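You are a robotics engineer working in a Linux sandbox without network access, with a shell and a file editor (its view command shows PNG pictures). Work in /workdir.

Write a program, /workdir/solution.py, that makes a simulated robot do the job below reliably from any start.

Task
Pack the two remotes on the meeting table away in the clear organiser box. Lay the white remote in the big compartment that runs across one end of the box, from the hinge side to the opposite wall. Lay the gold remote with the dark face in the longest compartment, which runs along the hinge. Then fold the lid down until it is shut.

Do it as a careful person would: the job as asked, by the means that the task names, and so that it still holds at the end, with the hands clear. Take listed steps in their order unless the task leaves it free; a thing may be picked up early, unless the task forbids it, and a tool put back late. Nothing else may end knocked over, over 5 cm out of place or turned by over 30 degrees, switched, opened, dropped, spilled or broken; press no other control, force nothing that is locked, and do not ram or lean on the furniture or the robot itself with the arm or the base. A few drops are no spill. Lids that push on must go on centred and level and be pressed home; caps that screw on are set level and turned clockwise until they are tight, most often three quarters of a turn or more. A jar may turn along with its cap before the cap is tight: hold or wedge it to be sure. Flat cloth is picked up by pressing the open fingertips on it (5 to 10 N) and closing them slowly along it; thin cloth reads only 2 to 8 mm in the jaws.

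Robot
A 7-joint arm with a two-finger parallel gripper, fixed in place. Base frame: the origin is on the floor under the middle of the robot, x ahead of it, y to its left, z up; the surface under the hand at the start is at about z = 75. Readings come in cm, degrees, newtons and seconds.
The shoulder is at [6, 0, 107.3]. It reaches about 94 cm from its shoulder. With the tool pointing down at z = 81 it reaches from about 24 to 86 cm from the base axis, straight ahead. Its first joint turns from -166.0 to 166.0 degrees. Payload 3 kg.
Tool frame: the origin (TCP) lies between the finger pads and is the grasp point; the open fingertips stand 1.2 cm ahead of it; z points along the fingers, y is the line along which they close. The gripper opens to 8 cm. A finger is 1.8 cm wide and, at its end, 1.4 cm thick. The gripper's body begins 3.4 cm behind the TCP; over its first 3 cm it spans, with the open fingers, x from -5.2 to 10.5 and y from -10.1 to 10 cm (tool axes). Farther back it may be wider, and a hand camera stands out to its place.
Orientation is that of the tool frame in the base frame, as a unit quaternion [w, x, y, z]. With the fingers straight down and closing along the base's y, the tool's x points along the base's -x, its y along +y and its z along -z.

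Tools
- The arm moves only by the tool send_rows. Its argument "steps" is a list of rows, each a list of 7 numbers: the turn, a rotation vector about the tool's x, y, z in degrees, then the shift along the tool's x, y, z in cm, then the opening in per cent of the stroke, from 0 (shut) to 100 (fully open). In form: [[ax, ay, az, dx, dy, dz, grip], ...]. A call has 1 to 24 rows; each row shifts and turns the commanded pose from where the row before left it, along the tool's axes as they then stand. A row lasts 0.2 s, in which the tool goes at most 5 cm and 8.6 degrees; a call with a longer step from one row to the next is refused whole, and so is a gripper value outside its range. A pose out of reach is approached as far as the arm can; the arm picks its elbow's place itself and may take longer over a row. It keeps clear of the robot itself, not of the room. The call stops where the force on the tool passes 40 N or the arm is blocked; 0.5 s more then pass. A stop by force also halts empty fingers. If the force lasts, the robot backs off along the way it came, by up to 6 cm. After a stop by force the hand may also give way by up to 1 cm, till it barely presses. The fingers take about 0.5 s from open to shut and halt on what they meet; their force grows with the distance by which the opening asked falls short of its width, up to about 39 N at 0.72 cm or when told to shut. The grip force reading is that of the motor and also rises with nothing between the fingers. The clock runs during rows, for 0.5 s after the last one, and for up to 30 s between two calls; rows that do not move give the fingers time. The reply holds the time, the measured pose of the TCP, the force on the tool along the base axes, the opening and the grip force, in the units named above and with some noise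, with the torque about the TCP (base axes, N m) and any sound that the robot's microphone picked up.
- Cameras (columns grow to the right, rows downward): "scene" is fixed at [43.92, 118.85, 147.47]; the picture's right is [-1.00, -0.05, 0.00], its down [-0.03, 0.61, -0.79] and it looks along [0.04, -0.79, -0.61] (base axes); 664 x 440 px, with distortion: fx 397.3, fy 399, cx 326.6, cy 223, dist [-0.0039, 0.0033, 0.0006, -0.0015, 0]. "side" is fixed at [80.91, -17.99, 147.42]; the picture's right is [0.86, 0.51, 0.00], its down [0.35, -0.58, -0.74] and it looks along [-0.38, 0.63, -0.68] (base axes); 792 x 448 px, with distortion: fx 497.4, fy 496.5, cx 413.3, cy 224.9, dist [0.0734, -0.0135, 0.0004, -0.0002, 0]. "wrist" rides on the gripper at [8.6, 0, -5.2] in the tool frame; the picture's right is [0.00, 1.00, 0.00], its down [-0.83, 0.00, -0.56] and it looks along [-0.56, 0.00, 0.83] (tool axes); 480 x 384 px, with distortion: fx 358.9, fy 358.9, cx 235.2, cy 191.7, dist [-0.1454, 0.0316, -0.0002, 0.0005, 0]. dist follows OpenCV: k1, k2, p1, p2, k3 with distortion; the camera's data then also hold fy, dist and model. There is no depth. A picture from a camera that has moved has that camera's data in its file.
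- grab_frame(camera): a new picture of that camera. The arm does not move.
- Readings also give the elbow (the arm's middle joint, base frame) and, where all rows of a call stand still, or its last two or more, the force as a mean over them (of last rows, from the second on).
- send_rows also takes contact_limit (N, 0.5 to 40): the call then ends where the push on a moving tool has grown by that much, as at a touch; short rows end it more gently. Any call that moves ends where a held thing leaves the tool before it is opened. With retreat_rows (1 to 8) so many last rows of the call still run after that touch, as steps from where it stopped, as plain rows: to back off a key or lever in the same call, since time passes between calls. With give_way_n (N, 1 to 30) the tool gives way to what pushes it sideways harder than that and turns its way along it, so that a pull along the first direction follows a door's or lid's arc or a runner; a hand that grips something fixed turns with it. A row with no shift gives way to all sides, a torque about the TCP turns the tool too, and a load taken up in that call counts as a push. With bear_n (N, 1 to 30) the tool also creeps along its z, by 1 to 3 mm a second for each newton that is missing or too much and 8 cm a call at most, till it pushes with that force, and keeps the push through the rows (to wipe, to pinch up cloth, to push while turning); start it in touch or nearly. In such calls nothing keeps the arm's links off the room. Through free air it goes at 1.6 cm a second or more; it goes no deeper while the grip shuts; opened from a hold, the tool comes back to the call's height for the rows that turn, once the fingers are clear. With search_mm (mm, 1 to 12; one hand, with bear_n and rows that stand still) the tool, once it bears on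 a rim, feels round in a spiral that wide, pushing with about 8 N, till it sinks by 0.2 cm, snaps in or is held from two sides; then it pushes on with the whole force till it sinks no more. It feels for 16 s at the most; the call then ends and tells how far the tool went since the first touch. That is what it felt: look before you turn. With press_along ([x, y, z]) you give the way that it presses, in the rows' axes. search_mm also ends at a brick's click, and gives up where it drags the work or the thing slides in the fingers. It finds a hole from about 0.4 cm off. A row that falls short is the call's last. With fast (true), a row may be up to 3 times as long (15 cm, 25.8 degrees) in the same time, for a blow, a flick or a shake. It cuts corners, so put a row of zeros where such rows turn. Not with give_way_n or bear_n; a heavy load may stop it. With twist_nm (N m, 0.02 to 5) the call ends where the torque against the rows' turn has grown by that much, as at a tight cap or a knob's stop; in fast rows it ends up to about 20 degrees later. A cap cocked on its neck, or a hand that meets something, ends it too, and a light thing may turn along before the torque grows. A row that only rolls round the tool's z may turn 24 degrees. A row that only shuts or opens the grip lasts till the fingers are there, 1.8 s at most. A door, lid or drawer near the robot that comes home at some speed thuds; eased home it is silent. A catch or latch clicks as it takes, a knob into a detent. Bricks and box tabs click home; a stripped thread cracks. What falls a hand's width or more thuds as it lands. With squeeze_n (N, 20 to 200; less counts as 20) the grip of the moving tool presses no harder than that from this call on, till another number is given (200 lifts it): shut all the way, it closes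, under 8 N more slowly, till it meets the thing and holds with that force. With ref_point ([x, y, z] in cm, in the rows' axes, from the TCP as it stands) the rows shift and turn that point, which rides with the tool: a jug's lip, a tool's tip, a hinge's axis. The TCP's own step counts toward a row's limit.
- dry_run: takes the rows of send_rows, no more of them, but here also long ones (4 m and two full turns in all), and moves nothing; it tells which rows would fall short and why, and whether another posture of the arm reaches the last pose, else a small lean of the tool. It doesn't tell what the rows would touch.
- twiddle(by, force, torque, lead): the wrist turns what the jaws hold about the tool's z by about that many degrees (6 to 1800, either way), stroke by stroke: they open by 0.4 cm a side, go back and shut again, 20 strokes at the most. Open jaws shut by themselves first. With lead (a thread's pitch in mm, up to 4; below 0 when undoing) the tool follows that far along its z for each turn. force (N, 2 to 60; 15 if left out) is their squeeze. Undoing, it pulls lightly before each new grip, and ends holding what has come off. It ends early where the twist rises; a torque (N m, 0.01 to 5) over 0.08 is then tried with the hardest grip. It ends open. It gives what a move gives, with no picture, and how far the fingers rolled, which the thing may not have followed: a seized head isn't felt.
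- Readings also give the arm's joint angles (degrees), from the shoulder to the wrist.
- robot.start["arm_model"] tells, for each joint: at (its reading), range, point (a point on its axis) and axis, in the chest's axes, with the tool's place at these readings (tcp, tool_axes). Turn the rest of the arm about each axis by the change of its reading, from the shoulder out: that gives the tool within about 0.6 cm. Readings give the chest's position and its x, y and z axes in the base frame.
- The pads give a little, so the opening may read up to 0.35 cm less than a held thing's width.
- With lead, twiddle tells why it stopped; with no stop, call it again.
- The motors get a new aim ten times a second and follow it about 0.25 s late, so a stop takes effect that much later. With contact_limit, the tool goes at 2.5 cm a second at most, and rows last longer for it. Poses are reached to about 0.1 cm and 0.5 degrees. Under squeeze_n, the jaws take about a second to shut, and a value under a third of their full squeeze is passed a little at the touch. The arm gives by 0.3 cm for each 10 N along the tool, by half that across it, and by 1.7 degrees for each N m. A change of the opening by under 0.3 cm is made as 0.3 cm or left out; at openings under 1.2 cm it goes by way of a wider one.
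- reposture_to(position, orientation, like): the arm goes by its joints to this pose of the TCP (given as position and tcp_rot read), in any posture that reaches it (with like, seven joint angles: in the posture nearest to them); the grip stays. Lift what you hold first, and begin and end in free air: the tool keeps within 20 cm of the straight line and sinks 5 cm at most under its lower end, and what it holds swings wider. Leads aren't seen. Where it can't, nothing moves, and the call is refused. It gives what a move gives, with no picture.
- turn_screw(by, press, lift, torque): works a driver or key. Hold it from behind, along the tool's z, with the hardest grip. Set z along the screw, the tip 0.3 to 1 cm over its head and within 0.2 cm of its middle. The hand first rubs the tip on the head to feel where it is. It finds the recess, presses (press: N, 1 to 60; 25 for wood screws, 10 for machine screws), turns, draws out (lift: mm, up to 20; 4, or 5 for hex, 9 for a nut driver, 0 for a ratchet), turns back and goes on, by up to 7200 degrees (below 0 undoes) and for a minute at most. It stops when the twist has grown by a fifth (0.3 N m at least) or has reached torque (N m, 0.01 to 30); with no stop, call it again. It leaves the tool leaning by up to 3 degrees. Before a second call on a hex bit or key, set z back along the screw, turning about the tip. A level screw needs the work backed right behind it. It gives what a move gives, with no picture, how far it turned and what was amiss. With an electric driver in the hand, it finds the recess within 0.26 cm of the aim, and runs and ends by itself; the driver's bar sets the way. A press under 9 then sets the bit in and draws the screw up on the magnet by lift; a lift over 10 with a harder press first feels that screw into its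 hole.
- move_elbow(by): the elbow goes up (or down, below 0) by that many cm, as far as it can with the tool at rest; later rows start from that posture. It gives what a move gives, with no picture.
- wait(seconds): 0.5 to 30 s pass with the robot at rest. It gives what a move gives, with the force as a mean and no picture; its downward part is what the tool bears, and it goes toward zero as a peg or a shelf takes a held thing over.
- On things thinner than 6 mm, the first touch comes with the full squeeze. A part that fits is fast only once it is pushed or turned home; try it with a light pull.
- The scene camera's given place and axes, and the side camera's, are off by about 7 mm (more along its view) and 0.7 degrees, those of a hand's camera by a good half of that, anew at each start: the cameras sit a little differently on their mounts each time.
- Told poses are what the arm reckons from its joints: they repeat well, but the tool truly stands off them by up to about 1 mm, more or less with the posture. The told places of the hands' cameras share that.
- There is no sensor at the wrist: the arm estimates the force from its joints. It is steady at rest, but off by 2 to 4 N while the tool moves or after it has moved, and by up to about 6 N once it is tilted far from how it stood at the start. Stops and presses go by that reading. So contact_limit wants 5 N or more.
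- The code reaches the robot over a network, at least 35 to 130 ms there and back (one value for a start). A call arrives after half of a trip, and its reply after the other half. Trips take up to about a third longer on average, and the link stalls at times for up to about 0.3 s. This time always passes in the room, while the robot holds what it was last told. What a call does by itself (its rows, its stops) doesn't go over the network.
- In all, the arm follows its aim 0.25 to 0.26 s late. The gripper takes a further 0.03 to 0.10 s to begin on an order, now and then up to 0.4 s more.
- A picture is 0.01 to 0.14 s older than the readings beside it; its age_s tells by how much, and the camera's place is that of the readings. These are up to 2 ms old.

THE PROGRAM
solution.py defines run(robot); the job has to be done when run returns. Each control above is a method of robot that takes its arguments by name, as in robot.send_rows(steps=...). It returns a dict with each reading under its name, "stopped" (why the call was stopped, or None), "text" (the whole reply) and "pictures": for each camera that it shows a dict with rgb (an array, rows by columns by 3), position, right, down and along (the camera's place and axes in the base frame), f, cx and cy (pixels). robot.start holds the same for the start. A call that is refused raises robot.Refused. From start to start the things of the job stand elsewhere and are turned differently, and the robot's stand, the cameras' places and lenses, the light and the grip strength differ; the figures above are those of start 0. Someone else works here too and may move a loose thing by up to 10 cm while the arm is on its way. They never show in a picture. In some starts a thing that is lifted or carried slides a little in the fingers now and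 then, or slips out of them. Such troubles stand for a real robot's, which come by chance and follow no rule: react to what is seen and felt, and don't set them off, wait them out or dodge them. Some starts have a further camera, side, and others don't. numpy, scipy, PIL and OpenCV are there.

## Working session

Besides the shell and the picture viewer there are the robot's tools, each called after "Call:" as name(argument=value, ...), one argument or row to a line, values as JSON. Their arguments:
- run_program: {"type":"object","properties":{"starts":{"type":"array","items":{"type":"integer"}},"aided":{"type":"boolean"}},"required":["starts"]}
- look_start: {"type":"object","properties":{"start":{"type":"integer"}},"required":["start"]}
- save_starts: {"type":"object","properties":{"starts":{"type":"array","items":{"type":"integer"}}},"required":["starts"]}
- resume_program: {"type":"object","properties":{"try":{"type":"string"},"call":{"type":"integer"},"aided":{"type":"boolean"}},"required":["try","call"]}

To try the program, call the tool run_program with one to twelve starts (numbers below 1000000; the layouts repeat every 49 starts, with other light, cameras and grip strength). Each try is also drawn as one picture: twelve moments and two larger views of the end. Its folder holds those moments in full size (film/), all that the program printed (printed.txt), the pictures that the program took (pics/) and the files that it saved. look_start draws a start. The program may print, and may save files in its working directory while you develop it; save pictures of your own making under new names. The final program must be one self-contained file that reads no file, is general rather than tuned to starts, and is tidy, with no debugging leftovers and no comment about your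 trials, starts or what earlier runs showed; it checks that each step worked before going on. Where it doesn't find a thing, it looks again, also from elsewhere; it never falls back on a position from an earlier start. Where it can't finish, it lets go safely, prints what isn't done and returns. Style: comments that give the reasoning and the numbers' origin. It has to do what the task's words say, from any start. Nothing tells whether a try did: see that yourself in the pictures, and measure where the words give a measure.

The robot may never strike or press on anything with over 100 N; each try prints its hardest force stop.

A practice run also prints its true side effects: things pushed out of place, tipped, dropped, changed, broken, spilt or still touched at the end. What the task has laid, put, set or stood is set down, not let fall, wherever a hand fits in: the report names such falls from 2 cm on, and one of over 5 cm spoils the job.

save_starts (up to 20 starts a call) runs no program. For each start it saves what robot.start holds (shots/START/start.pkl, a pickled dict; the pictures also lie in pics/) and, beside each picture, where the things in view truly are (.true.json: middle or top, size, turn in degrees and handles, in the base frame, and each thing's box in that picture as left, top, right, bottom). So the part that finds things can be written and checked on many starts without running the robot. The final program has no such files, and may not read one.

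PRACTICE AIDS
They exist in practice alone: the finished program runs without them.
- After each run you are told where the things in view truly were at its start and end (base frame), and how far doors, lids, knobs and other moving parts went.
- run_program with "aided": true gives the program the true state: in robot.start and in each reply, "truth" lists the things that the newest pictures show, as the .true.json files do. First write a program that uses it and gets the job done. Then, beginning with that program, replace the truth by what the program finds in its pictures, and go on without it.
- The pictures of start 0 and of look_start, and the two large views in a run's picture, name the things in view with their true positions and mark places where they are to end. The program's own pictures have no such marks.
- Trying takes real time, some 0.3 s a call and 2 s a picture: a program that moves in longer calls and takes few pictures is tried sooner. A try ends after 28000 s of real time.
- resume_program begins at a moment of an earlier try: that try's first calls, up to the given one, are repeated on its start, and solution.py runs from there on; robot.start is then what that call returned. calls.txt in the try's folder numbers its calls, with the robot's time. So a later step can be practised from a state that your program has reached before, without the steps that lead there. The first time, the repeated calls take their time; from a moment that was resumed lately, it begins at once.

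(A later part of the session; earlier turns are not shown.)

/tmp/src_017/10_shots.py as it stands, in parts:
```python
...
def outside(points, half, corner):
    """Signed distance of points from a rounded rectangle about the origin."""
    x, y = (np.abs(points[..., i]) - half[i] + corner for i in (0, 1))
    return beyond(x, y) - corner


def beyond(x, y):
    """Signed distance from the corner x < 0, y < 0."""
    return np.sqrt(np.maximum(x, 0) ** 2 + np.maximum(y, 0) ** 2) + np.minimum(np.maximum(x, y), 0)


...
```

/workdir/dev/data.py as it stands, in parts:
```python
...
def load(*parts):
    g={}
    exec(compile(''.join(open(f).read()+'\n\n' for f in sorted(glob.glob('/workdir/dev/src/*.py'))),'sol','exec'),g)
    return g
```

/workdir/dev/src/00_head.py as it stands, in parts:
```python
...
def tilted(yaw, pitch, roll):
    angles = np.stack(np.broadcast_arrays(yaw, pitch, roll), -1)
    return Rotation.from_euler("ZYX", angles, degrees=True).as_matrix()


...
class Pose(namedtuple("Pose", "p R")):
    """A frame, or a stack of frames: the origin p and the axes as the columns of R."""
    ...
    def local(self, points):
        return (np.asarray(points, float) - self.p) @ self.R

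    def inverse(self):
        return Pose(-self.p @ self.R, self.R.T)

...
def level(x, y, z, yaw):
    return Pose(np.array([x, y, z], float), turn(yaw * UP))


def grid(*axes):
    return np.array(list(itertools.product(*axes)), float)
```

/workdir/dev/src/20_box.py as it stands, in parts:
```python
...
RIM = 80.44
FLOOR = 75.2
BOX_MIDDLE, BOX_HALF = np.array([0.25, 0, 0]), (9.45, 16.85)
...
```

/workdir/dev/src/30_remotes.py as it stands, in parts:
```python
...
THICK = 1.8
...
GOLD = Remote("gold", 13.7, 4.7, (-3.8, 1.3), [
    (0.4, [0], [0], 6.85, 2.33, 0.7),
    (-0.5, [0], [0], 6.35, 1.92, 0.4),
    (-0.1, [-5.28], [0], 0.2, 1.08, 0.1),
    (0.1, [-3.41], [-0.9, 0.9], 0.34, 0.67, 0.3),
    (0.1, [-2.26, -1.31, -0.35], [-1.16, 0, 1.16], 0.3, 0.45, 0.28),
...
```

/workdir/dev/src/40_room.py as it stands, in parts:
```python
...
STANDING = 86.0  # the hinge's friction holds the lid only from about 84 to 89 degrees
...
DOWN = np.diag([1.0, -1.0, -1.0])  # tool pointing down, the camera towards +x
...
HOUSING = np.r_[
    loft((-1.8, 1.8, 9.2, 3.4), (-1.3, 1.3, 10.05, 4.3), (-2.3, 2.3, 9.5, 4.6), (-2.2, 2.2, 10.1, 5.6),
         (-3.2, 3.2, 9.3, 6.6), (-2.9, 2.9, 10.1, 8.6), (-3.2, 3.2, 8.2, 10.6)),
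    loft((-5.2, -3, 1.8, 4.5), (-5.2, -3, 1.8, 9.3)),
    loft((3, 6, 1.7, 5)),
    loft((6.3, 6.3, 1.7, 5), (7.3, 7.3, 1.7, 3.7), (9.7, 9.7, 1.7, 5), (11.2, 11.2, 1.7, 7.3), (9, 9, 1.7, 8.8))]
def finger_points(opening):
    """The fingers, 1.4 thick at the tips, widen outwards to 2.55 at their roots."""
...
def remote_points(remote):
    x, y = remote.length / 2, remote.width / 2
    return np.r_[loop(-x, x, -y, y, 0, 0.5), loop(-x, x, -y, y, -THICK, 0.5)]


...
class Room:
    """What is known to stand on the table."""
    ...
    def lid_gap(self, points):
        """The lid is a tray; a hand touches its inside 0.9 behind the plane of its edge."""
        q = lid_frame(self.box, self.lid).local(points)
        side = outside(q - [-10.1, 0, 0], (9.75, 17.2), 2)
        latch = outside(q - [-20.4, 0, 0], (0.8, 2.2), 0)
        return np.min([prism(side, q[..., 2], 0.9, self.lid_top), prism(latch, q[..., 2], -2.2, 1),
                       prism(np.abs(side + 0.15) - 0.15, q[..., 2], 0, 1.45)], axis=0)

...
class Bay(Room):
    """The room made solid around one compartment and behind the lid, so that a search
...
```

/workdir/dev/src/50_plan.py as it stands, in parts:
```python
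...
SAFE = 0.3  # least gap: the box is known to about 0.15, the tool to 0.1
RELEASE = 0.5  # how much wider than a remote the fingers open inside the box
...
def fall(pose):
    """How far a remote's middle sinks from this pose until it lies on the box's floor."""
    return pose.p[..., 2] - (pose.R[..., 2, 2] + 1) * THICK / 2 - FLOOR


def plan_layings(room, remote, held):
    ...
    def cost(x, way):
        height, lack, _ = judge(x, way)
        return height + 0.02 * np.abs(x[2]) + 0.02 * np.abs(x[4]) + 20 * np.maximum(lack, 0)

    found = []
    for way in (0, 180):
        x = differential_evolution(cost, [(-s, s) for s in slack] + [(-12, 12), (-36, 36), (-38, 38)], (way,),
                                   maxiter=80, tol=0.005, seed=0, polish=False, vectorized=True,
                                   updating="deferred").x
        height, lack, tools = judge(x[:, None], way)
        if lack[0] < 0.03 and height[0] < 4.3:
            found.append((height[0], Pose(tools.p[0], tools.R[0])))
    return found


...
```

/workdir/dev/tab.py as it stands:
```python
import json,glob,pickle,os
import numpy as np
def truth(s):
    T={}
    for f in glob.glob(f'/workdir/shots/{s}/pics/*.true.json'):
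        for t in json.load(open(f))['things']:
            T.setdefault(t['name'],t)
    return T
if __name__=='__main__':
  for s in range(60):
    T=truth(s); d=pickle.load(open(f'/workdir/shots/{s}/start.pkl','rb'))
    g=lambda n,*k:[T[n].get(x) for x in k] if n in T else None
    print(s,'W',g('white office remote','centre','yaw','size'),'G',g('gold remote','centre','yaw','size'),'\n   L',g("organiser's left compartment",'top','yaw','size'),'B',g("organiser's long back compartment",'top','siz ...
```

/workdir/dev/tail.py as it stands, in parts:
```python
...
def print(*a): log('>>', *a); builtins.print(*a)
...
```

```bash
cd /workdir/dev; cat src/70_job*; cat tail.py
```

```text
# ---------------------------------------------------------------- the job

class Job:
    def __init__(self, robot):
        self.arm = Arm(robot)
        self.fixed = [name for name in robot.start["pictures"] if name != "wrist"]
        self.fix = np.zeros(6)  # the hand camera's true seat on its mount
        self.offsets = {}  # how far each fixed camera sees things from where they are
        self.views = []  # the pictures since the last move of a thing
        self.room = None
        self.load = None  # the remote in the fingers and its pose in the tool's frame
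        self.taken_at = None  # the tool's pose when it gripped the load
        self.gripped = None  # a picture of the load at that time, and its pose then
        self.exit = []  # the way out of the tight place that the hand is in
        self.packed = []
        self.shut = False
        self.swings = self.flips = 0

    # ------------------------------------------------------------ moving and looking

    def route(self, start, end, opening, load=None):
        return plan_route(self.room, start, end, opening, *(load or ()))

    def clear_way(self, end):
        way = self.route(self.arm.tool, end, self.arm.opening, self.load)
        return way if way and self.arm.can(way) else None

    def go(self, end):
        """Take the hand, and what it holds, to a pose by a clear way."""
        way = self.clear_way(end)
        if way is None:
            raise Mishap("there is no clear way for the hand")
        self.arm.move(way, 3.0 if self.load else 4.0)

    def overhead(self, end):
        """A move round the robot and above everything on the table, for when the box's place is not known."""
        start = self.above(self.arm.tool, max(HIGH - self.arm.tool.p[2], 0))
        swing = bearing(end.p - SHOULDER) - bearing(start.p - SHOULDER)
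        turns = np.linspace(0, swing, int(abs(swing) / 50) + 1, endpoint=False)
        self.arm.move([level(*SHOULDER, yaw) @ start.moved(-SHOULDER) for yaw in turns] + [end], 4.0)

    @staticmethod
    def above(tool, height=LIFT):
        return within_reach(tool.moved(height * UP))

    def over(self, tool):
        """Above a pose in the box, on a line parallel to the lid, which leans over it."""
        return tool.moved(self.room.box.R @ [-0.5, 0, LIFT])

    def back_off(self):
        way, self.exit = self.exit, []
        self.arm.move(way, 1.5)

    def reposture(self, end, like):
        """Rise into free air, and go by the joints to a pose there."""
        tool = self.arm.tool
        way = self.route(tool, self.above(tool, max(ALOFT - tool.p[2], 0)), self.arm.opening)
        self.arm.move(way or [], 4.0, exact=False)
        if self.arm.tool.p[2] < HIGH + 3:
            raise Mishap("the hand cannot get up into free air")
        self.arm.reposture(end, like)

    def untwist(self):
        """Undo the elbow's drift to one side, which costs reach and is not allowed for in plans."""
        if self.arm.twisted:
            place = (SHOULDER + 45 * unit((self.arm.tool.p - SHOULDER) * [1, 1, 0])) * [1, 1, 0] + ALOFT * UP
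            self.reposture(aimed(place, -UP, 45), plain_posture(aimed(place, -UP, 45)))

    def look(self):
        self.views.append(self.arm.shot("wrist").correct(self.fix))
        return self.views[-1]

    def fixed_shots(self):
        shots = [self.arm.shot(name) for name in self.fixed]
        for name, shot in zip(self.fixed, shots):
            shot.eye = shot.eye.moved(-self.offsets.get(name, np.zeros(3)))
        self.views += shots
        return shots

    @staticmethod
    def view(target, roll, back=8):
        """A pose above the lid's height whose camera has the target well in view."""
        tool = aimed(np.array([*target[:2], HIGH]), -UP, roll)
        return within_reach(tool.moved(back * tool.R[:, 0]))

    def box_view(self, box, swing=0):
        """The camera stays before the lid, which would hide the box."""
        toward = wrap(bearing(SHOULDER - box.p) - box.yaw - 180)
        return self.view(box([-1, 0, 0]), np.clip(toward + swing, -88, 88) - toward, 12)

    # ------------------------------------------------------------ the box

    def survey(self):
        """Find the box roughly, then exactly from three sides, which calibrates the hand camera."""
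        self.arm.open(8)
        seen = {name: spot_box(self.arm.shot(name)) for name in self.fixed}
        guesses = [pose for _, pose in sorted(sum(seen.values(), []), key=lambda guess: -guess[0])]
        sweep = [level(0, 0, 0, yaw) @ level(62, 0, 0, 0) for yaw in (0, 30, 60, 90, -30, -60, -90)]
        for guess in guesses[:3] + sweep:
            if not 35 < np.linalg.norm((guess.p - SHOULDER)[:2]) < 90:
                continue
            self.overhead(self.box_view(guess))
            shots = [self.look()]
            box, _, met = fit_box(shots, spot_box(shots[0], guess)[0][1], self.fix, calibrate=True)
            if met < 0.45:
                continue
            for swing in (-80, 80):
                self.overhead(self.box_view(box, swing))
                shots.append(self.look())
            box, fix, met = fit_box(shots, box, self.fix, calibrate=True)
            if met > 0.5:
                self.room = self.room or Room(box, STANDING)
                self.room.box, self.fix = box, fix
                for name, guesses in seen.items():
                    close = [pose.p - box.p for _, pose in guesses if np.all(np.less(pose.apart(box), (6, 6)))]
                    self.offsets[name] = close[0] if close else np.zeros(3)
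                return
        raise GiveUp("the box was not found")

    def refit_box(self, shot):
        """Follow the light box, which any touch may have shifted."""
        for guess in (lambda: self.room.box, lambda: spot_box(shot, self.room.box)[0][1]):
            box, _, met = fit_box([shot], guess(), self.fix)
            log('   met', met, box.p, box.yaw)
            if met > 0.4:
                self.room.box = box
                return True
        return False

    def inspect(self):
        """See where the box stands now, whether its lid is down, and what lies in its place."""
        self.views = []
        self.untwist()
        self.go(self.box_view(self.room.box))
        self.arm.open(8)
        shot = self.look()
        if not self.refit_box(shot):
            self.survey()
            self.overhead(self.box_view(self.room.box))
            shot = self.look()
        # The label rises 0.3 for each degree that the lid stays open.
        label = self.room.box @ LABEL_SHUT
        likeness, seen = max((fit_remote([shot], LABEL, label.moved(rise * UP), [0, 2]) for rise in range(4)),
                             key=lambda fit: fit[0])
        log('   label', likeness, label.local(seen.p))
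        self.room.lid = FOLDED if likeness > 0.55 else FALLEN if lid_has_fallen(shot, self.room.box) else STANDING
        log('   lid seen', self.room.lid)
        self.shut = self.room.lid == FOLDED and seen.p[2] - label.p[2] < 0.5
        if self.room.lid != FOLDED:
            self.packed = [remote for remote in (WHITE, GOLD) if self.in_place(remote, shot)]

    def in_place(self, remote, shot):
        """Whether a remote shows lying on the floor of its compartment."""
        middle, half, _ = BAYS[remote.name]
        xs, ys = self.room.box(middle)[:2, None] + np.arange(-20, 20, 0.2)
        likeness, pose = spot_remote(shot, remote, sheet(xs, ys, FLOOR + THICK), 3)[0]
        log('   in place', remote.name, likeness, self.room.box.local(pose.p))
        if likeness > 0.62:
            self.room.remotes[remote.name] = pose
        return likeness > 0.62 and self.inside(remote, pose)

    def inside(self, remote, pose):
        middle, half, _ = BAYS[remote.name]
        corners = self.room.box.local(pose(remote_points(remote)))
        return outside(corners - middle, half, 0).max() < 0.6 and corners[:, 2].max() < RIM - 0.5

    # ------------------------------------------------------------ finding a remote

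    def sightings(self, remote, shots):
        """Where the fixed cameras suggest that a remote lies, the likeliest first."""
        xs, ys = self.room.box.p[:2, None] + np.arange(-65, 65, 0.25)
        found = [fit for shot in shots for fit in spot_remote(shot, remote, sheet(xs, ys, FACE), 4)
                 if 15 < np.linalg.norm((fit[1].p - SHOULDER)[:2]) < 105]
        poses = [pose for _, pose in sorted(found, key=lambda fit: -fit[0])]
        return [pose for i, pose in enumerate(poses) if all(pose.apart(other)[0] > 6 for other in poses[:i])]

    def looks_at(self, place):
        """Pictures of a place, from one side after the other."""
        for roll in (0, 75, -75, 150):
            way = self.clear_way(self.view(place, roll))
            if way:
                self.arm.move(way, 4.0)
                yield self.look()

    def examine(self, remote, near):
        """If the remote lies near there, the side of it that shows and its pose.

        One view will do for a remote that lies flat and face up; a fallen one takes two.
        """
        xs, ys = near[:2, None] + np.arange(-26, 26, 0.2)
        shots = []
        for shot in itertools.islice(self.looks_at(near), 2):
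            shots.append(shot)
            if len(shots) == 1:
                likeness, pose = spot_remote(shot, remote, sheet(xs, ys, FACE), 3)[0]
                log('   examine', remote.name, likeness, self.room.box.local(pose.p))
                if likeness > 0.75 and self.on_table(remote, pose):
                    return remote, pose
        fits = [(*fit_remote(shots, side, guess, FREE, (0.5, 0.3, 0.15)), side)
                for side in (remote, BACKS[remote.name]) for shot in shots
                for z in (FACE, FACE + 3, RIM + THICK + 0.5)
                for _, guess in spot_remote(shot, side, sheet(xs, ys, z), 1)]
        likeness, pose, side = max(fits, key=lambda fit: fit[0], default=(0, None, None))
        log('   examine free', remote.name, likeness, pose and (self.room.box.local(pose.p), pose.R[2]), 'BACK' * (side is not remote))
        if likeness < 0.6:  # other things reach about 0.5
            return None
        if self.on_table(remote, pose):
            pose = fit_remote(shots, side, level(*pose.p[:2], FACE, pose.yaw), FLAT)[1]
        return side, pose

    def on_table(self, remote, pose):
        body = self.room.box.local(pose(remote_points(remote)))
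        return body[:, 2].max() < FACE + 1.5 and outside(body - BOX_MIDDLE, BOX_HALF, 2).min() > -0.7

    def find(self, remote):
        """Look where the remote was last, where the fixed cameras suggest, then all round the box."""
        shots = self.fixed_shots()
        guesses = {other.name: self.sightings(other, shots) for other in (WHITE, GOLD) if other not in self.packed}
        places = [pose.p for pose in guesses[remote.name][:3]]
        if remote.name in self.room.remotes:
            places.insert(0, self.room.remotes[remote.name].p)
        self.room.remotes.update({name: poses[0] for name, poses in guesses.items() if poses})
        places += list(self.room.box(grid([-20, 0, 20], [10, 35, -15], [0])))
        for i, place in enumerate(places):
            if all(np.linalg.norm((place - other)[:2]) > 6 for other in places[:i]):
                found = self.examine(remote, place)
                if found:
                    self.room.remotes[remote.name] = found[1]
                    return found
        raise GiveUp(f"the {remote.name} remote was not found")

    # ------------------------------------------------------------ handling a remote

    def hover(self, remote, pose, tool, opening):
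        """A stop on a clear way down to a pose at a remote, if possible with most of it in view."""
        backed = tool.moved(-9 * tool.R[:, 2])
        for stop in (backed.moved((pose.p - tool.p) * 0.6), backed, tool.moved(9 * UP)):
            way = fill([within_reach(stop), self.above(tool, 3), tool], 0.5, 4)
            gaps = self.room.clearance(stack(way), opening, remote)
            if gaps.min() > max(gaps[-1] - 0.1, 0.2) or gaps.min() > ROOMY:
                return within_reach(stop)
        return within_reach(stop) if gaps.min() > 0.2 else None

    def way_to(self, remote, pose, tool, opening):
        """The way from here down to a pose at a remote, if it is clear and in reach."""
        stop = self.hover(remote, pose, tool, opening)
        way = stop and self.route(self.arm.tool, stop, opening)
        return way + [tool] if way and self.arm.can(way + [tool]) else None

    def approach(self, remote, pose, tool, opening):
        """Stop above a remote for a last look, in case it has been moved; correct tool by it."""
        self.arm.open(max(opening, remote.width))
        self.go(self.hover(remote, pose, tool, opening))
        likeness, seen = fit_remote([self.look()], remote, pose, FLAT)
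        shift, twist = seen.apart(pose)
        log('   close look', likeness, shift, twist)
        if likeness < 0.42 or shift > 0.9 or twist > 3:
            raise Mishap(f"the {remote.name} remote is no longer where it was")
        tool = seen @ pose.inverse() @ tool
        self.exit = [self.above(tool)]
        return seen, tool

    def take(self, remote, pose, grip):
        arm = self.arm
        pose, tool = self.approach(remote, pose, grip.tool, grip.opening)
        arm.move([self.above(tool, 3)], 2.0)
        if arm.feel(tool) > 0.35:
            raise Mishap("the fingers met something on their way down")
        arm.open(0)
        if abs(arm.opening - remote.width + 0.1) > 0.35:
            arm.open(grip.opening)
            raise Mishap(f"the fingers did not close squarely on the {remote.name} remote")
        shot = self.look()
        self.taken_at = arm.tool_at(shot)
        held = settled(self.taken_at.inverse() @ pose)
        self.load, self.gripped = (remote, held), (shot, self.taken_at @ held)
        log('   grip', grip.along, grip.bite, grip.opening, held.p, 'blind' if grip.blind else '')
        self.back_off()

    def slid(self):
        """Compare the load with its picture at the grip; True if it has slid in the fingers."""
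        remote, held = self.load
        shot = self.look()
        tool = self.arm.tool_at(shot)
        for droop in (0, 10, -10, 22, -22):  # about the line between the pads
            guess = tool @ Pose(np.zeros(3), turn([0, droop, 0])) @ held
            likeness, pose = fit_remote([shot], remote, guess, GRIPPED, (0.3, 0.1, 0.04), self.gripped)
            seen = tool.inverse() @ pose
            log('   in hand', likeness, held.local(seen.p), turn_between(held.R, seen.R))
            if likeness > 0.65:
                break
        else:
            raise Mishap(f"the {remote.name} remote has slid out of sight")
        if np.all(np.less(seen.apart(held), (0.15, 1.5))):  # the fit's own scatter stays under half of this
            return False
        self.load = remote, seen
        return True

    def let_go(self, opening):
        remote, held = self.load
        self.room.remotes[remote.name] = self.arm.tool @ held
        self.arm.open(opening, rows=3)
        self.load = None
        self.back_off()

    def set_down(self, tool, *then):
        """Lower the load on to the table, and go on from there through the poses then."""
        arm = self.arm
        self.go(self.above(tool, 4))
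        self.exit = [self.above(tool)]
        arm.feel(tool)
        if then:
            early = max(arm.tool.p[2] - tool.p[2], 0)
            arm.move([pose.moved(early * UP) for pose in then], 0.8)
            self.exit = [self.above(arm.tool)]
        self.let_go(self.load[0].width + 1.2)

    def laying_from(self, start, before, remote, held):
        """A laying that the arm can reach from start, after the poses before; a half turn of the
        hand is worth 0.4 of height."""
        layings = plan_layings(self.room, remote, held)
        for height, laying in sorted(layings, key=lambda entry: entry[0] + 0.4 * start.apart(entry[1])[1] / 180):
            carry = self.route(start, self.over(laying), remote.width, (remote, held))
            if carry and self.arm.can(before + carry + [laying]):
                log('   laying height', height)
                return laying
        return None

    def pack(self, remote, pose, grips):
        """Take a remote straight into its compartment; False if no grip allows that."""
        least = 0.75 if remote is WHITE else 1  # held nearer its middle, it could not be laid as low
        # A hand that leans over the remote has its camera too close to it to see it slide.
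        for grip in [grip for grip in grips if abs(grip.along) >= least and grip.lean > -15 and not grip.blind][:12]:
            way, held = self.way_to(remote, pose, grip.tool, grip.opening), settled(grip.tool.inverse() @ pose)
            laying = way and self.laying_from(self.above(grip.tool), way, remote, held)
            if laying:
                break
        else:
            return False
        self.take(remote, pose, grip)
        arrived = False
        for _ in range(6):
            if self.slid():
                laying = self.laying_from(self.arm.tool, [], *self.load)
                if laying is None:
                    raise Mishap(f"the {remote.name} remote slid too far in the fingers")
            elif arrived:
                break
            self.go(self.over(laying))
            arrived = True
        self.exit = [self.over(laying)]
        if self.arm.feel(laying) > 0.8 or fall(self.arm.tool @ self.load[1]) > 4.5:
            raise Mishap("the hand met something above the compartment")
        self.let_go(remote.width + RELEASE)
        return True

    def stage(self, remote, pose, grips, flip=False):
        """Carry a remote to where it can be gripped well; False if it cannot be taken."""
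        wood = Wood(self.views, self.room.box)
        for grip in grips[:12]:
            way, held = self.way_to(remote, pose, grip.tool, grip.opening), settled(grip.tool.inverse() @ pose)
            ending = plan_flip(remote, held) if flip else [held.inverse()]
            for tools in itertools.islice(plan_staging(self.room, remote, ending, wood), 16 if way else 0):
                carry = self.route(self.above(grip.tool), self.above(tools[0], 4), remote.width, (remote, held))
                if (carry and (not flip or self.arm.margin(way + carry + tools) > 8)
                        and self.arm.can(way + carry + tools[::3])):
                    log('   stage', flip, grip.lean, grip.along, self.room.box.local(tools[-1].p), tools[0].R[:, 2], self.arm.margin(way + carry + tools))
                    self.take(remote, pose, grip)
                    self.set_down(*tools)
                    return True
        return False

    def flip(self, back, pose, grips):
        """Turn a remote face up.  The more the hand leans back to take it, the less it must lean
        after.  It is taken by its battery cover's end, as trailing might slide the cover open."""
        self.flips += 1
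        grips = [grip for grip in grips if grip.along == -1 and grip.lean >= 20 and not grip.blind]
        return self.stage(back, pose, sorted(grips, key=lambda grip: -grip.lean), flip=True)

    def slide(self, remote, pose):
        """Drag a remote by the fingertips to where it can be gripped well; False if there is no way."""
        arm = self.arm
        plans = plan_slide(self.room, remote, pose, Wood(self.views, self.room.box))
        for press, shift in itertools.islice(plans, 16):
            way = self.way_to(remote, pose, press, 0)
            if way and arm.can(way + [press.moved(shift)]):
                break
        else:
            return False
        log('   slide', pose.local(press.p), press.R[2], self.room.box.R.T @ shift)
        pose, press = self.approach(remote, pose, press, 0)
        arm.open(0)
        arm.move([self.above(press, 1.5)], 2.0)
        if not 0.45 < arm.feel(press.moved(-1.3 * UP), 0.3) < 1.9:
            raise Mishap(f"the fingertips did not come down on the {remote.name} remote")
        arm.drag(shift)
        self.room.remotes[remote.name], self.exit = pose.moved(shift), [self.above(arm.tool)]
        self.back_off()
        return True

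    def advance(self, remote):
        """Take the next step that brings a remote nearer to its compartment; False if it lies there."""
        if remote in self.packed:
            return False
        side, pose = self.find(remote)
        if self.inside(remote, pose):
            self.packed.append(remote)
            return False
        room, flat = self.room, self.on_table(remote, pose)
        grips = plan_grips(room, side, pose)
        deep = [grip for grip in grips if grip.bite > 1.1]
        if side is not remote and self.flips < 4 and (self.flip(side, pose, deep) or self.stage(side, pose, grips)):
            return True
        if room.lid == FOLDED and flat and plan_grips(room.with_lid(STANDING), side, pose, sure=True):
            self.swing_lid(down=False)
        elif not ((self.stage if room.lid == FOLDED else self.pack)(side, pose, deep)
                  or (flat and side is remote and self.slide(remote, pose))  # a press on its back would work its keys
                  or self.stage(side, pose, grips)):
            if room.lid == FOLDED or not flat:
                raise GiveUp(f"the hand cannot get at the {remote.name} remote")
            self.inspect()
            self.fold_lid()  # it bars the arm's way
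        return True

    # ------------------------------------------------------------ the lid

    def begin_swing(self, swings, opening):
        """Go to the start of a way at the lid, and return that way.  Of the clear ones among swings,
        given as (rank, way), it is the highest in rank that leaves the joints 10 degrees to spare."""
        self.swings += 1
        if self.swings > 7:
            raise GiveUp("the lid does not follow the hand")
        options = []
        for rank, swing in swings:
            top = self.above(swing[0], ALOFT - swing[0].p[2])
            hand = stack(swing)(np.r_[HOUSING, finger_points(opening)])
            if overreach(stack(swing)).max() < -1 and self.room.remote_gap(hand).min() > 0.6:
                way = self.route(top, swing[0], opening)
                if way:
                    margin, posture = self.arm.joints.best_start([top] + way + swing[1:])
                    options.append(((min(margin, 10), rank, margin), top, posture, way, swing))
        if not options:
            raise GiveUp("the lid is out of reach")
        merit, top, posture, way, swing = max(options, key=lambda option: option[0])
        log('   hold', merit[1], merit[2], posture, swing[0].R[2])
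        self.reposture(top, posture)
        if not self.arm.can(way + swing[1::2] + swing[-1:]):
            raise Mishap("the arm cannot follow the lid")
        self.arm.open(opening)
        self.arm.move(way)
        return swing

    def swing_lid(self, down):
        """Carry the lid on one finger between standing and shut."""
        arm = self.arm
        swing = self.begin_swing([(hold.lean, plan_swing(self.room.box, hold, down)) for hold in HOLDS], FORK_GAP)
        if down:
            arm.move(swing[1:3], 1.5)
            arm.move(swing[3:-5], 0.8)
            arm.move(swing[-5:], 0.3)
        else:
            arm.move(swing[1:6], 0.3)
            arm.move(swing[6:-3], 0.8)
            arm.move(swing[-3:-1], 0.25)
            arm.move(swing[-1:], 1.0)
        self.room.lid = FOLDED if down else STANDING

    def raise_lid(self):
        """Bring the lid back from where it has fallen; slowly at the top, or it would swing on."""
        arm = self.arm
        swing = self.begin_swing([(-skew, plan_raise(self.room.box, side, skew))
                                  for side in (-1, 1) for skew in (12, 18, 24)], FORK_GAP)
        self.exit = swing[1::-1]
        if max(arm.feel(pose) for pose in swing[1:3]) > 0.5:
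            raise Mishap("the fingers met something on their way under the lid")
        self.exit = []
        arm.move(swing[3:-4], 0.6)
        arm.move(swing[-4:-2], 0.15)
        arm.move(swing[-2:], 1.0)
        self.room.lid = STANDING

    def fold_lid(self):
        """Take the lid's next step towards shut."""
        if self.room.lid == FALLEN:
            self.raise_lid()
        else:
            self.swing_lid(down=True)

    # ------------------------------------------------------------ the whole

    def recover(self):
        """After a mishap: lift the hand clear, and put back what it still holds."""
        if self.load:
            self.arm.open(0)
            if self.arm.opening < 1:
                remote, held = self.load
                self.room.remotes[remote.name], self.load = self.arm.tool @ held, None
        self.back_off()
        if self.load:
            self.set_down(self.taken_at)

    def abandon(self):
        """Leave the hand empty and clear: put its load back, or failing that straight down."""
        try:
            self.recover()
        except (Mishap, self.arm.robot.Refused):
            if self.load:
                self.exit = [self.arm.tool]
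                self.arm.feel(self.arm.tool.moved((TABLE - self.arm.tool.p[2]) * UP))
                self.let_go(self.load[0].width + RELEASE)

    def undone(self):
        return [f"the {remote.name} remote is not in its compartment"
                for remote in (WHITE, GOLD) if remote not in self.packed] + ["the lid is not shut"] * (not self.shut)

    def run(self):
        self.survey()
        mishaps = 0
        for _ in range(24):
            try:
                self.recover()
                self.inspect()
                if self.advance(WHITE) or self.advance(GOLD):
                    continue
                if self.shut:
                    return
                self.fold_lid()
            except (Mishap, self.arm.robot.Refused) as mishap:
                print("Mishap:", mishap)
                mishaps += 1
                if mishaps > 8:
                    break
        raise GiveUp("too many steps went wrong")


def run(robot):
    job = Job(robot)
    try:
        job.run()
    except (GiveUp, Mishap, robot.Refused) as why:
        print("Giving up:", why)
        with contextlib.suppress(Mishap, robot.Refused):
            job.abandon()
        print("Not done:", "; ".join(job.undone()))


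# ---- development wrapper
import pickle, time, traceback, builtins
_run = run
np.set_printoptions(precision=2, suppress=True, linewidth=220)
_log = open('log.txt', 'w')
def log(*a): builtins.print(*a, file=_log, flush=True)
def print(*a): log('>>', *a); builtins.print(*a)
NAMES = ('white office remote', 'gold remote')
class Spy:
    def __init__(s, robot):
        s.r = robot; s.start = robot.start; s.Refused = robot.Refused; s.n = 0; s.last = robot.start; s.T = {}; s.note(robot.start); s.prev = ''
    def note(s, o):
        tr = o.get('truth')
        if tr:
            for t in (tr['things'] if isinstance(tr, dict) and 'things' in tr else tr): s.T[t['name']] = t
    def box(s):
        T = s.T; L = np.array(T["organiser's left compartment"]['top']); K = np.array(T["organiser's long back compartment"]['top'])
        a = T["organiser's left compartment"]['yaw'] + 90; u = np.array([np.cos(np.radians(a)), np.sin(np.radians(a))]); v = np.array([-u[1], u[0]])
        c = (L[:2] - .25 * u - 11.7 * v + K[:2] - 4.75 * u + 5.2 * v + np.array(T['organiser lid']['pivot'][:2]) - 10.35 * u) / 3
        return level(c[0], c[1], 0, a)
    def __getattr__(s, name):
        def call(**kw):
            try: o = getattr(s.r, name)(**kw)
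            except s.Refused as e:
                log('REFUSED', name, e); raise
            s.n += 1; s.note(o)
            who = '<'.join(f.name for f in traceback.extract_stack()[-2:1:-1] if f.name not in ('send', 'run', '<module>', '_run', 'g', 'shot', 'move'))[:50]
            if name == 'grab_frame':
                d = dict(o['pictures'][kw['camera']]); d['reading'] = {k: v for k, v in s.last.items() if k not in ('pictures', 'truth')}; d['truth'] = dict(s.T); d['who'] = who
                pickle.dump(d, open(f"p{s.n:03d}_{kw['camera']}.pkl", 'wb'))
                log(f"#{s.n} pic {kw['camera']} {who}")
            elif name == 'dry_run':
                if 'every row' not in o['text']: log(f"#{s.n} dry {o['text'][:260]}")
            else:
                s.last = o
                log(f"#{s.n} t{o.get('t')} {name if name != 'send_rows' else ''} {who} n{len(kw.get('steps', []))} p{o['position']} F{o['ft_force']} w{o['grip_width']} q{np.round(o['joint angles']).astype(int).tolist()} {(o['stopped'] or '')[:70]}", o.get('heard') or '', list(o.get('pictures') or []) if s.n < 6 else '')
                if s.T:
                    try:
                        B = s.box(); L = s.T.get('organiser lid', {})
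                        line = f"     lid {L.get('now')} box {B.p[:2].round(1)} {B.yaw:.0f}" + ''.join(f" | {B.local(s.T[k]['centre']).round(1)} {wrap(s.T[k].get('yaw') + 90 - B.yaw):.0f} {s.T[k].get('tilt')}" for k in NAMES if k in s.T)
                    except KeyError as e: line = f'     no {e}'
                    if line != s.prev: log(line)
                    s.prev = line
            return o
        return call
def _wrap(name):
    f = getattr(Job, name)
    def g(self, *a, **k):
        t = time.time(); r = f(self, *a, **k)
        log(f'== {name} box {self.room.box.p[:2]} {self.room.box.yaw:.2f} fix {self.fix} {time.time() - t:.1f}s', r if name == 'refit_box' else '')
        return r
    setattr(Job, name, g)
for _n in ('survey', 'refit_box'): _wrap(_n)
def run(robot):
    _run(Spy(robot))
```

```bash
cd /workdir/runs; for d in 042_* 035_*; do echo "$d: $(grep -E 'laying height|   grip ' $d/log.txt | awk '{ if ($1=="laying") printf "L%.1f ", $3; else printf "| " }')"; done; ls 042_start16; cat ../dev/data.py; cat ../dev/t33.py | head -30
```

```text
042_start16: | L1.6 | L4.0 | 
042_start17: L1.4 | L4.0 | 
042_start19: L1.5 | L4.0 | 
042_start21: L1.3 | L1.3 L3.9 | L3.9 | 
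042_start24: | | | L1.9 | L1.9 | L4.0 | L4.0 L4.0 | L4.0 | L4.0 | L3.9 
042_start34: L1.6 | L4.0 | 
042_start36: | L1.9 | L4.2 | 
042_start39: L1.9 | L1.8 L3.9 | 
042_start41: L1.6 | L1.6 | L1.6 | L1.6 | L4.0 | L4.0 | L4.0 
042_start45: L1.3 | L4.0 | 
042_start46: | L1.9 | L4.0 | 
042_start47: L1.6 | L1.6 | L4.0 | 
035_start27: L1.4 | L1.4 | L2.0 | L3.8 | 
035_start31: L1.6 | L1.2 L4.0 | L4.0 | L4.0 | L4.0 | 
035_start32: L1.6 | L4.0 | 
035_start33: L1.6 | L1.6 | L1.6 | L1.6 | L1.6 L4.0 | L3.9 L3.9 L3.8 
035_start37: L1.6 | L1.6 | L1.4 | L4.0 | L3.9 | L3.9 | L3.7 
035_start38: L1.8 | L3.9 | 
035_start39: L3.9 | L3.9 | L3.8 | L2.0 | L3.8 | 
035_start40: L1.6 | L4.0 | 
035_start42: L1.6 | L3.8 | 
035_start43: L1.6 | L1.6 | L4.0 | 
035_start44: L1.6 | L4.0 | 
035_start48: L1.6 | L4.0 | 
calls.txt
film
film.png
log.txt
p002_scene.pkl
p003_side.pkl
p005_wrist.pkl
p007_wrist.pkl
p010_wrist.pkl
p014_wrist.pkl
p015_scene.pkl
p016_side.pkl
p019_wrist.pkl
p022_wrist.pkl
p026_wrist.pkl
p042_wrist.pkl
p043_scene.pkl
p044_side.pkl
p047_wrist.pkl
p054_wrist.pkl
p066_wrist.pkl
p067_scene.pkl
p068_side.pkl
p071_wrist.pkl
p077_wrist.pkl
p081_wrist.pkl
p091_wrist.pkl
p092_scene.pkl
p093_side.pkl
p096_wrist.pkl
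p111_wrist.pkl
p112_scene.pkl
p113_side.pkl
p116_wrist.pkl
p122_wrist.pkl
p126_wrist.pkl
p128_wrist.pkl
p131_wrist.pkl
p138_wrist.pkl
p139_scene.pkl
p140_side.pkl
p143_wrist.pkl
p146_wrist.pkl
p152_wrist.pkl
p156_wrist.pkl
p158_wrist.pkl
p161_wrist.pkl
p168_wrist.pkl
p184_wrist.pkl
pics
printed.txt
solution.py
import pickle,glob,numpy as np,json
from tab import truth
def boxtruth(T):
    L=np.array(T["organiser's left compartment"]['top']); K=np.array(T["organiser's long back compartment"]['top'])
    a=T["organiser's left compartment"]['yaw']+90; u=np.array([np.cos(np.radians(a)),np.sin(np.radians(a))]); v=np.array([-u[1],u[0]])
    c=(L[:2]-.25*u-11.7*v+K[:2]-4.75*u+5.2*v+np.array(T['organiser lid']['pivot'][:2])-10.35*u)/3
    return c[0],c[1],a
def start(s): return pickle.load(open(f'/workdir/shots/{s}/start.pkl','rb'))
def load(*parts):
    g={}
    exec(compile(''.join(open(f).read()+'\n\n' for f in sorted(glob.glob('/workdir/dev/src/*.py'))),'sol','exec'),g)
    return g
from data import *
import collections
g=load(); globals().update(g)
np.set_printoptions(precision=2,suppress=True,linewidth=200)
J=Joints(start(0))
B=collections.Counter(tuple(map(int,np.round(boxtruth(truth(s))))) for s in range(49))
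A=np.r_[FALLEN,FALLEN,np.linspace(FALLEN, STANDING + 0.5, 22),86,86]
for b,n in sorted(B.items()):
    box=level(b[0],b[1],0,b[2]); room=Room(box,191.7); out=[]
    for side,skew in itertools.product((-1,1),(12,18,24,30)):
        way=plan_raise(box,side,skew)
        T=stack(way)
        if overreach(T).max()>-1: continue
        gap=min(room.box_gap(T(HOUSING)).min(),room.box_gap(arm_points(T)).min()-5.7)
        lg=min(room.with_lid(a).lid_gap(t(HOUSING)).min() for a,t in zip(A,way))
        fg=[room.with_lid(a).lid_gap(t(finger_points(FORK_GAP))).min() for a,t in zip(A,way)]
        top=within_reach(way[0].moved(UP*(ALOFT-way[0].p[2])))
        m,q=J.best_start([top]+way)
        out.append(f'{side},{skew}: g{gap:.1f} l{lg:.1f} m{m:.0f}')
        if b==(58,26,0) and skew<31: print(side,skew, T(HOUSING)[...,2].min().round(2),T(finger_points(FORK_GAP))[...,2].min().round(2),np.round(fg,1).tolist())
    print(b,n,' | '.join(out))
```

```bash
cd /workdir/dev; export OMP_NUM_THREADS=1 OPENBLAS_NUM_THREADS=1
cat > t40.py <<'E'
from data import *
import sys
g=load(); globals().update(g)
np.set_printoptions(precision=2,suppress=True,linewidth=200)
box=level(58,26,0,0); room=Room(box,STANDING); remote=GOLD
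bay,body=Bay(room,remote),remote_points(remote)
def held_of(along,pitch,depth,flip):
    R=tilted(0,pitch,0)@tilted(flip,0,0)@DOWN
    tips=(grid([-0.9,0.9],[-remote.width/2,remote.width/2],[1.2])@R.T)[...,2]
    p=np.array([along*(remote.length/2-1.25)-0.6*R[0,2],0,-depth-tips.min()])
    return Pose(p,R).inverse()
def best(held,way,YAW=25):
    def judge(x):
        u,v,yaw,slope,roll=x
        R=tilted(90+way+yaw,slope,roll)
        z=FLOOR+0.1-(body@np.swapaxes(R,1,2))[...,2].min(axis=1)
        laid=room.box@Pose(bay.middle+np.c_[u,v,z],R)
        tools=laid@held.inverse()
        hand=tools(np.r_[HOUSING,finger_points(remote.width+RELEASE)])
        gap=np.minimum(bay.gap(hand).min(axis=1),bay.gap(laid(body)).min(axis=1)-0.3)
        return fall(laid),SAFE-gap,tools
    def cost(x):
        h,l,_=judge(x); return h+20*np.maximum(l,0)
    r=differential_evolution(cost,[(-3,3),(-6,6),(-YAW,YAW),(-40,40),(-60,60)],maxiter=120,tol=0.003,seed=0,polish=False,vectorized=True,updating='deferred')
    return r.fun,r.x
for flip in (0,180):
  for depth in (1.6,1.1):
    for pitch in (-35,-20,0,20,35,50):
        held=held_of(1,pitch,depth,flip)
        hs=held.inverse()(HOUSING)
        print(flip,depth,pitch,'table gap %.1f'%(hs[:,2].min()+THICK),*['%.2f %s'%best(held,w) for w in (0,180)],flush=True)
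E
timeout 560 python3 t40.py
```

```text
0 1.6 -35 table gap 2.4 10.30 [ -2.31  -0.55   0.02 -40.   -23.67] 10.31 [ -2.31  -2.9    0.02 -39.97  23.66]
0 1.6 -20 table gap 4.1 4.27 [ -2.08  -0.14   0.05 -30.69 -25.81] 4.27 [ -2.08  -1.21   0.01 -30.7   25.81]
0 1.6 0 table gap 4.8 3.98 [ -1.73   2.6   -4.32 -26.45 -29.27] 3.98 [ -1.73  -2.22   4.35 -26.44  29.28]
0 1.6 20 table gap 2.6 3.77 [ -1.66  -0.17  -5.74 -23.2  -33.26] 3.77 [ -1.66  -1.84   5.79 -23.17  33.31]
0 1.6 35 table gap 0.2 3.86 [ -0.65  -1.06  22.86 -27.24 -21.8 ] 3.84 [ -0.07  -0.28 -12.76 -23.53  34.79]
0 1.6 50 table gap -2.6 3.79 [ -0.59  -0.99  22.88 -27.48 -18.79] 3.79 [ -0.59  -0.5  -22.83 -27.46  18.85]
0 1.1 -35 table gap 2.9 4.94 [ -0.29   2.48 -24.97 -39.56 -24.2 ] 4.94 [ -0.28  -0.41  24.97 -39.58  24.21]
0 1.1 -20 table gap 4.6 3.99 [ -2.06  -4.02   0.01 -27.95 -24.47] 3.99 [ -2.05   1.55  -0.15 -27.95  24.49]
0 1.1 0 table gap 5.3 3.75 [ -1.57   1.34  -5.8  -23.95 -29.24] 3.75 [ -1.57  -0.53   5.71 -23.95  29.24]
0 1.1 20 table gap 3.1 3.57 [ -1.51  -1.17  -7.08 -21.12 -33.25] 3.59 [  0.08  -3.8  -11.11 -21.25  33.47]
0 1.1 35 table gap 0.7 3.66 [ -1.41   3.85  12.24 -25.16 -21.89] 3.66 [ -1.45   2.64 -11.84 -25.15  21.85]
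0 1.1 50 table gap -2.1 3.65 [ -0.52   0.91  20.94 -25.52 -20.28] 3.65 [ -0.53   4.57 -20.86 -25.54  20.34]
180 1.6 -35 table gap 0.2 10.33 [ -2.31   5.24  -0.1  -39.95 -23.67] 10.31 [ -2.32   1.07  -0.04 -39.98  23.67]
180 1.6 -20 table gap 2.6 4.49 [ -2.01   0.8    8.1  -32.65 -28.  ] 4.49 [ -2.01   1.96  -8.06 -32.65  27.99]
180 1.6 0 table gap 4.8 3.99 [ -1.72   1.94  -4.3  -26.48 -29.27] 3.98 [ -1.73   1.12   4.32 -26.44  29.27]
180 1.6 20 table gap 4.1 3.78 [ -1.65   0.78  -5.7  -23.19 -33.34] 3.77 [ -1.64  -1.65   5.65 -23.18  33.36]
180 1.6 35 table gap 2.4 3.86 [ -0.67   4.07  22.63 -27.21 -21.92] 3.92 [ -1.77  -1.63   5.39 -24.11  36.03]
180 1.6 50 table gap 0.6 3.79 [ -0.59  -2.57  22.93 -27.47 -18.77] 3.79 [ -0.58   3.39 -22.99 -27.49  18.7 ]
180 1.1 -35 table gap 0.7 7.17 [ -2.19   2.27   1.43 -39.99 -25.31] 7.17 [ -2.19   3.39  -1.43 -39.99  25.32]
180 1.1 -20 table gap 3.1 4.06 [ -1.94  -0.09   5.8  -28.18 -26.14] 4.06 [ -1.94   0.79  -5.74 -28.2   26.16]
180 1.1 0 table gap 5.3 3.75 [ -1.57   2.64  -5.81 -23.96 -29.24] 3.75 [ -1.57  -3.37   5.72 -23.97  29.23]
180 1.1 20 table gap 4.6 3.59 [  0.08   2.31  11.08 -21.22 -33.46] 3.57 [ -1.51   0.48   7.14 -21.11  33.29]
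180 1.1 35 table gap 2.9 3.66 [ -1.41  -1.5   12.22 -25.15 -21.9 ] 3.66 [ -1.47   0.03 -11.61 -25.17  21.87]
180 1.1 50 table gap 1.1 3.65 [ -0.53   4.49  20.87 -25.53 -20.35] 3.65 [ -0.52  -0.55 -20.89 -25.52  20.29]
```

```bash
cd /workdir/dev; export OMP_NUM_THREADS=1 OPENBLAS_NUM_THREADS=1
cat > t41.py <<'E'
from data import *
import sys
g=load(); globals().update(g)
np.set_printoptions(precision=2,suppress=True,linewidth=200)
box=level(58,26,0,0); room=Room(box,STANDING); remote=GOLD
bay,body=Bay(room,remote),remote_points(remote)
def held_of(along,pitch,depth,flip):
    R=tilted(0,pitch,0)@tilted(flip,0,0)@DOWN
    tips=(grid([-0.9,0.9],[-remote.width/2,remote.width/2],[1.2])@R.T)[...,2]
    p=np.array([along*(remote.length/2-1.25)-0.6*R[0,2],0,-depth-tips.min()])
    return Pose(p,R).inverse()
def boxgap(points):
    q=box.local(points)
    # solid between compartment and outer wall, free outside the box
    side=np.maximum(-outside(q-bay.middle,bay.half,0.5),outside(q-BOX_MIDDLE,BOX_HALF,2)-0.25)
    return beyond(side,q[...,2]-RIM-0.05)
def best(held,way,YAW=25):
    def judge(x):
        u,v,yaw,slope,roll=x
        R=tilted(90+way+yaw,slope,roll)
        z=FLOOR+0.1-(body@np.swapaxes(R,1,2))[...,2].min(axis=1)
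        laid=room.box@Pose(bay.middle+np.c_[u,v,z],R)
        tools=laid@held.inverse()
        hand=tools(np.r_[HOUSING,finger_points(remote.width+RELEASE)])
        gap=np.min([boxgap(hand).min(axis=1),bay.lid_gap(hand).min(axis=1)-0.2,bay.gap(laid(body)).min(axis=1)-0.3],axis=0)
        return fall(laid),SAFE-gap,tools
    def cost(x):
        h,l,_=judge(x); return h+20*np.maximum(l,0)
    r=differential_evolution(cost,[(-3,3),(-6,-2),(-YAW,YAW),(-30,0),(-30,30)],maxiter=150,tol=0.003,seed=0,polish=False,vectorized=True,updating='deferred')
    t=judge(r.x[:,None])[2]
    return r.fun,r.x,box.local(t.p[0]),t.R[0,:,2],t(HOUSING)[...,2].min()
for flip in (0,180):
  for depth in (1.6,):
    for pitch in (0,10,20,28,35,42,50):
        held=held_of(1,pitch,depth,flip)
        hs=held.inverse()(HOUSING)
        print(flip,depth,pitch,'tool z',held.R[2],'table gap %.1f'%(hs[:,2].min()+THICK),*['%.2f %s %s %s %.1f'%best(held,w) for w in (180,)],flush=True)
E
timeout 560 python3 t41.py
```

```text
0 1.6 0 tool z [ 0.  0. -1.] table gap 4.8 3.98 [ -1.73  -3.12   4.31 -26.45  29.28] [  3.54 -13.36  82.97] [ 0.52 -0.35 -0.78] 80.8
0 1.6 10 tool z [-0.17  0.   -0.98] table gap 3.9 4.13 [ -1.83  -2.86 -12.23 -29.62  23.91] [  1.88 -12.94  83.56] [ 0.33 -0.37 -0.87] 82.6
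0 1.6 20 tool z [-0.34  0.   -0.94] table gap 2.6 3.98 [ -1.77  -3.38 -11.38 -28.24  22.87] [  1.95 -13.58  83.42] [ 0.34 -0.18 -0.92] 83.1
0 1.6 28 tool z [-0.47  0.   -0.88] table gap 1.5 3.87 [ -1.75  -2.3  -10.47 -27.21  22.49] [  2.01 -12.6   83.3 ] [ 0.34 -0.02 -0.94] 83.3
0 1.6 35 tool z [-0.57  0.   -0.82] table gap 0.2 3.85 [ -0.66  -2.25 -22.73 -27.23  21.84] [  1.99 -12.28  83.33] [ 0.34  0.03 -0.94] 83.3
0 1.6 42 tool z [-0.67  0.   -0.74] table gap -1.1 3.50 [ -0.35  -5.32 -24.26 -28.21  -7.59] [  2.13 -15.28  83.13] [ 0.01  0.26 -0.97] 84.8
0 1.6 50 tool z [-0.77  0.   -0.64] table gap -2.6 3.15 [ -0.03  -3.33 -20.51 -20.66 -19.65] [  2.61 -13.77  82.06] [-0.03  0.55 -0.84] 81.2
180 1.6 0 tool z [ 0.  0. -1.] table gap 4.8 3.98 [ -1.73  -3.12   4.31 -26.45  29.28] [  3.54 -13.36  82.97] [ 0.52 -0.35 -0.78] 80.8
180 1.6 10 tool z [-0.17  0.   -0.98] table gap 4.6 4.13 [ -1.83  -2.86 -12.23 -29.62  23.91] [  1.88 -12.94  83.56] [ 0.33 -0.37 -0.87] 82.6
180 1.6 20 tool z [-0.34  0.   -0.94] table gap 4.1 3.98 [ -1.77  -3.38 -11.38 -28.24  22.87] [  1.95 -13.58  83.42] [ 0.34 -0.18 -0.92] 83.1
180 1.6 28 tool z [-0.47  0.   -0.88] table gap 3.2 3.86 [ -1.74  -2.79 -10.57 -27.15  22.34] [  2.01 -13.09  83.29] [ 0.34 -0.02 -0.94] 83.3
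180 1.6 35 tool z [-0.57  0.   -0.82] table gap 2.4 3.85 [ -0.66  -2.79 -22.77 -27.21  21.82] [  2.   -12.82  83.33] [ 0.34  0.03 -0.94] 83.3
180 1.6 42 tool z [-0.67  0.   -0.74] table gap 1.6 3.50 [ -0.36  -5.33 -24.31 -28.25  -7.55] [  2.11 -15.29  83.13] [ 0.01  0.26 -0.97] 84.9
180 1.6 50 tool z [-0.77  0.   -0.64] table gap 0.6 3.23 [ -0.23  -5.33 -21.65 -28.18   0.06] [  2.46 -15.45  82.86] [ 0.14  0.35 -0.93] 85.1
```

```bash
cd /workdir/dev; export OMP_NUM_THREADS=1 OPENBLAS_NUM_THREADS=1
sed -e 's/for pitch in (0,10,20,28,35,42,50)/for pitch in (45,50,55,60,70,80)/; s/for flip in (0,180)/for flip in (180,)/; s/for depth in (1.6,)/for depth in (1.6,1.15)/' t41.py > t42.py; timeout 560 python3 t42.py
```

```text
180 1.6 45 tool z [-0.71  0.   -0.71] table gap 1.2 3.84 [ -0.64  -2.01 -23.04 -27.5   20.61] [  1.96 -12.09  83.38] [ 0.35  0.2  -0.91] 83.1
180 1.6 50 tool z [-0.77  0.   -0.64] table gap 0.6 3.23 [ -0.23  -5.33 -21.65 -28.18   0.06] [  2.46 -15.45  82.86] [ 0.14  0.35 -0.93] 85.1
180 1.6 55 tool z [-0.82  0.   -0.57] table gap -0.1 3.06 [ -0.12  -4.63 -20.08 -26.44   0.03] [  2.67 -14.93  82.52] [ 0.16  0.45 -0.88] 84.0
180 1.6 60 tool z [-0.87  0.   -0.5 ] table gap -0.7 2.97 [ -0.08  -4.25 -18.97 -25.49   0.16] [  2.78 -14.66  82.31] [ 0.19  0.54 -0.82] 83.1
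180 1.6 70 tool z [-0.94  0.   -0.34] table gap -1.9 2.85 [ -0.02  -3.26 -14.05 -20.65 -10.53] [  3.17 -14.05  81.63] [ 0.12  0.75 -0.65] 80.4
180 1.6 80 tool z [-0.98  0.   -0.17] table gap -3.0 2.55 [  0.69  -3.53 -10.84 -20.87  -1.7 ] [  4.23 -14.48  81.22] [ 0.16  0.84 -0.51] 79.0
180 1.15 45 tool z [-0.71  0.   -0.71] table gap 1.6 3.72 [ -0.57  -2.13 -21.27 -25.75  21.84] [  2.07 -12.12  83.46] [ 0.37  0.23 -0.9 ] 82.9
180 1.15 50 tool z [-0.77  0.   -0.64] table gap 1.0 3.76 [ -0.61  -2.01 -21.66 -26.09  22.39] [  2.   -12.01  83.53] [ 0.39  0.31 -0.87] 82.7
180 1.15 55 tool z [-0.82  0.   -0.57] table gap 0.4 3.11 [ -0.16  -4.9  -20.32 -26.86   0.44] [  2.68 -14.98  83.01] [ 0.17  0.44 -0.88] 84.5
180 1.15 60 tool z [-0.87  0.   -0.5 ] table gap -0.2 3.01 [ -0.08  -4.48 -19.53 -25.88   0.24] [  2.79 -14.67  82.8 ] [ 0.19  0.53 -0.83] 83.6
180 1.15 70 tool z [-0.94  0.   -0.34] table gap -1.4 2.83 [  0.03  -3.69 -18.   -24.16   0.05] [  2.98 -14.1   82.37] [ 0.22  0.68 -0.7 ] 81.8
180 1.15 80 tool z [-0.98  0.   -0.17] table gap -2.6 2.62 [  0.48  -2.81 -13.06 -18.99  -9.14] [  3.83 -13.62  81.52] [ 0.17  0.86 -0.48] 78.9
```

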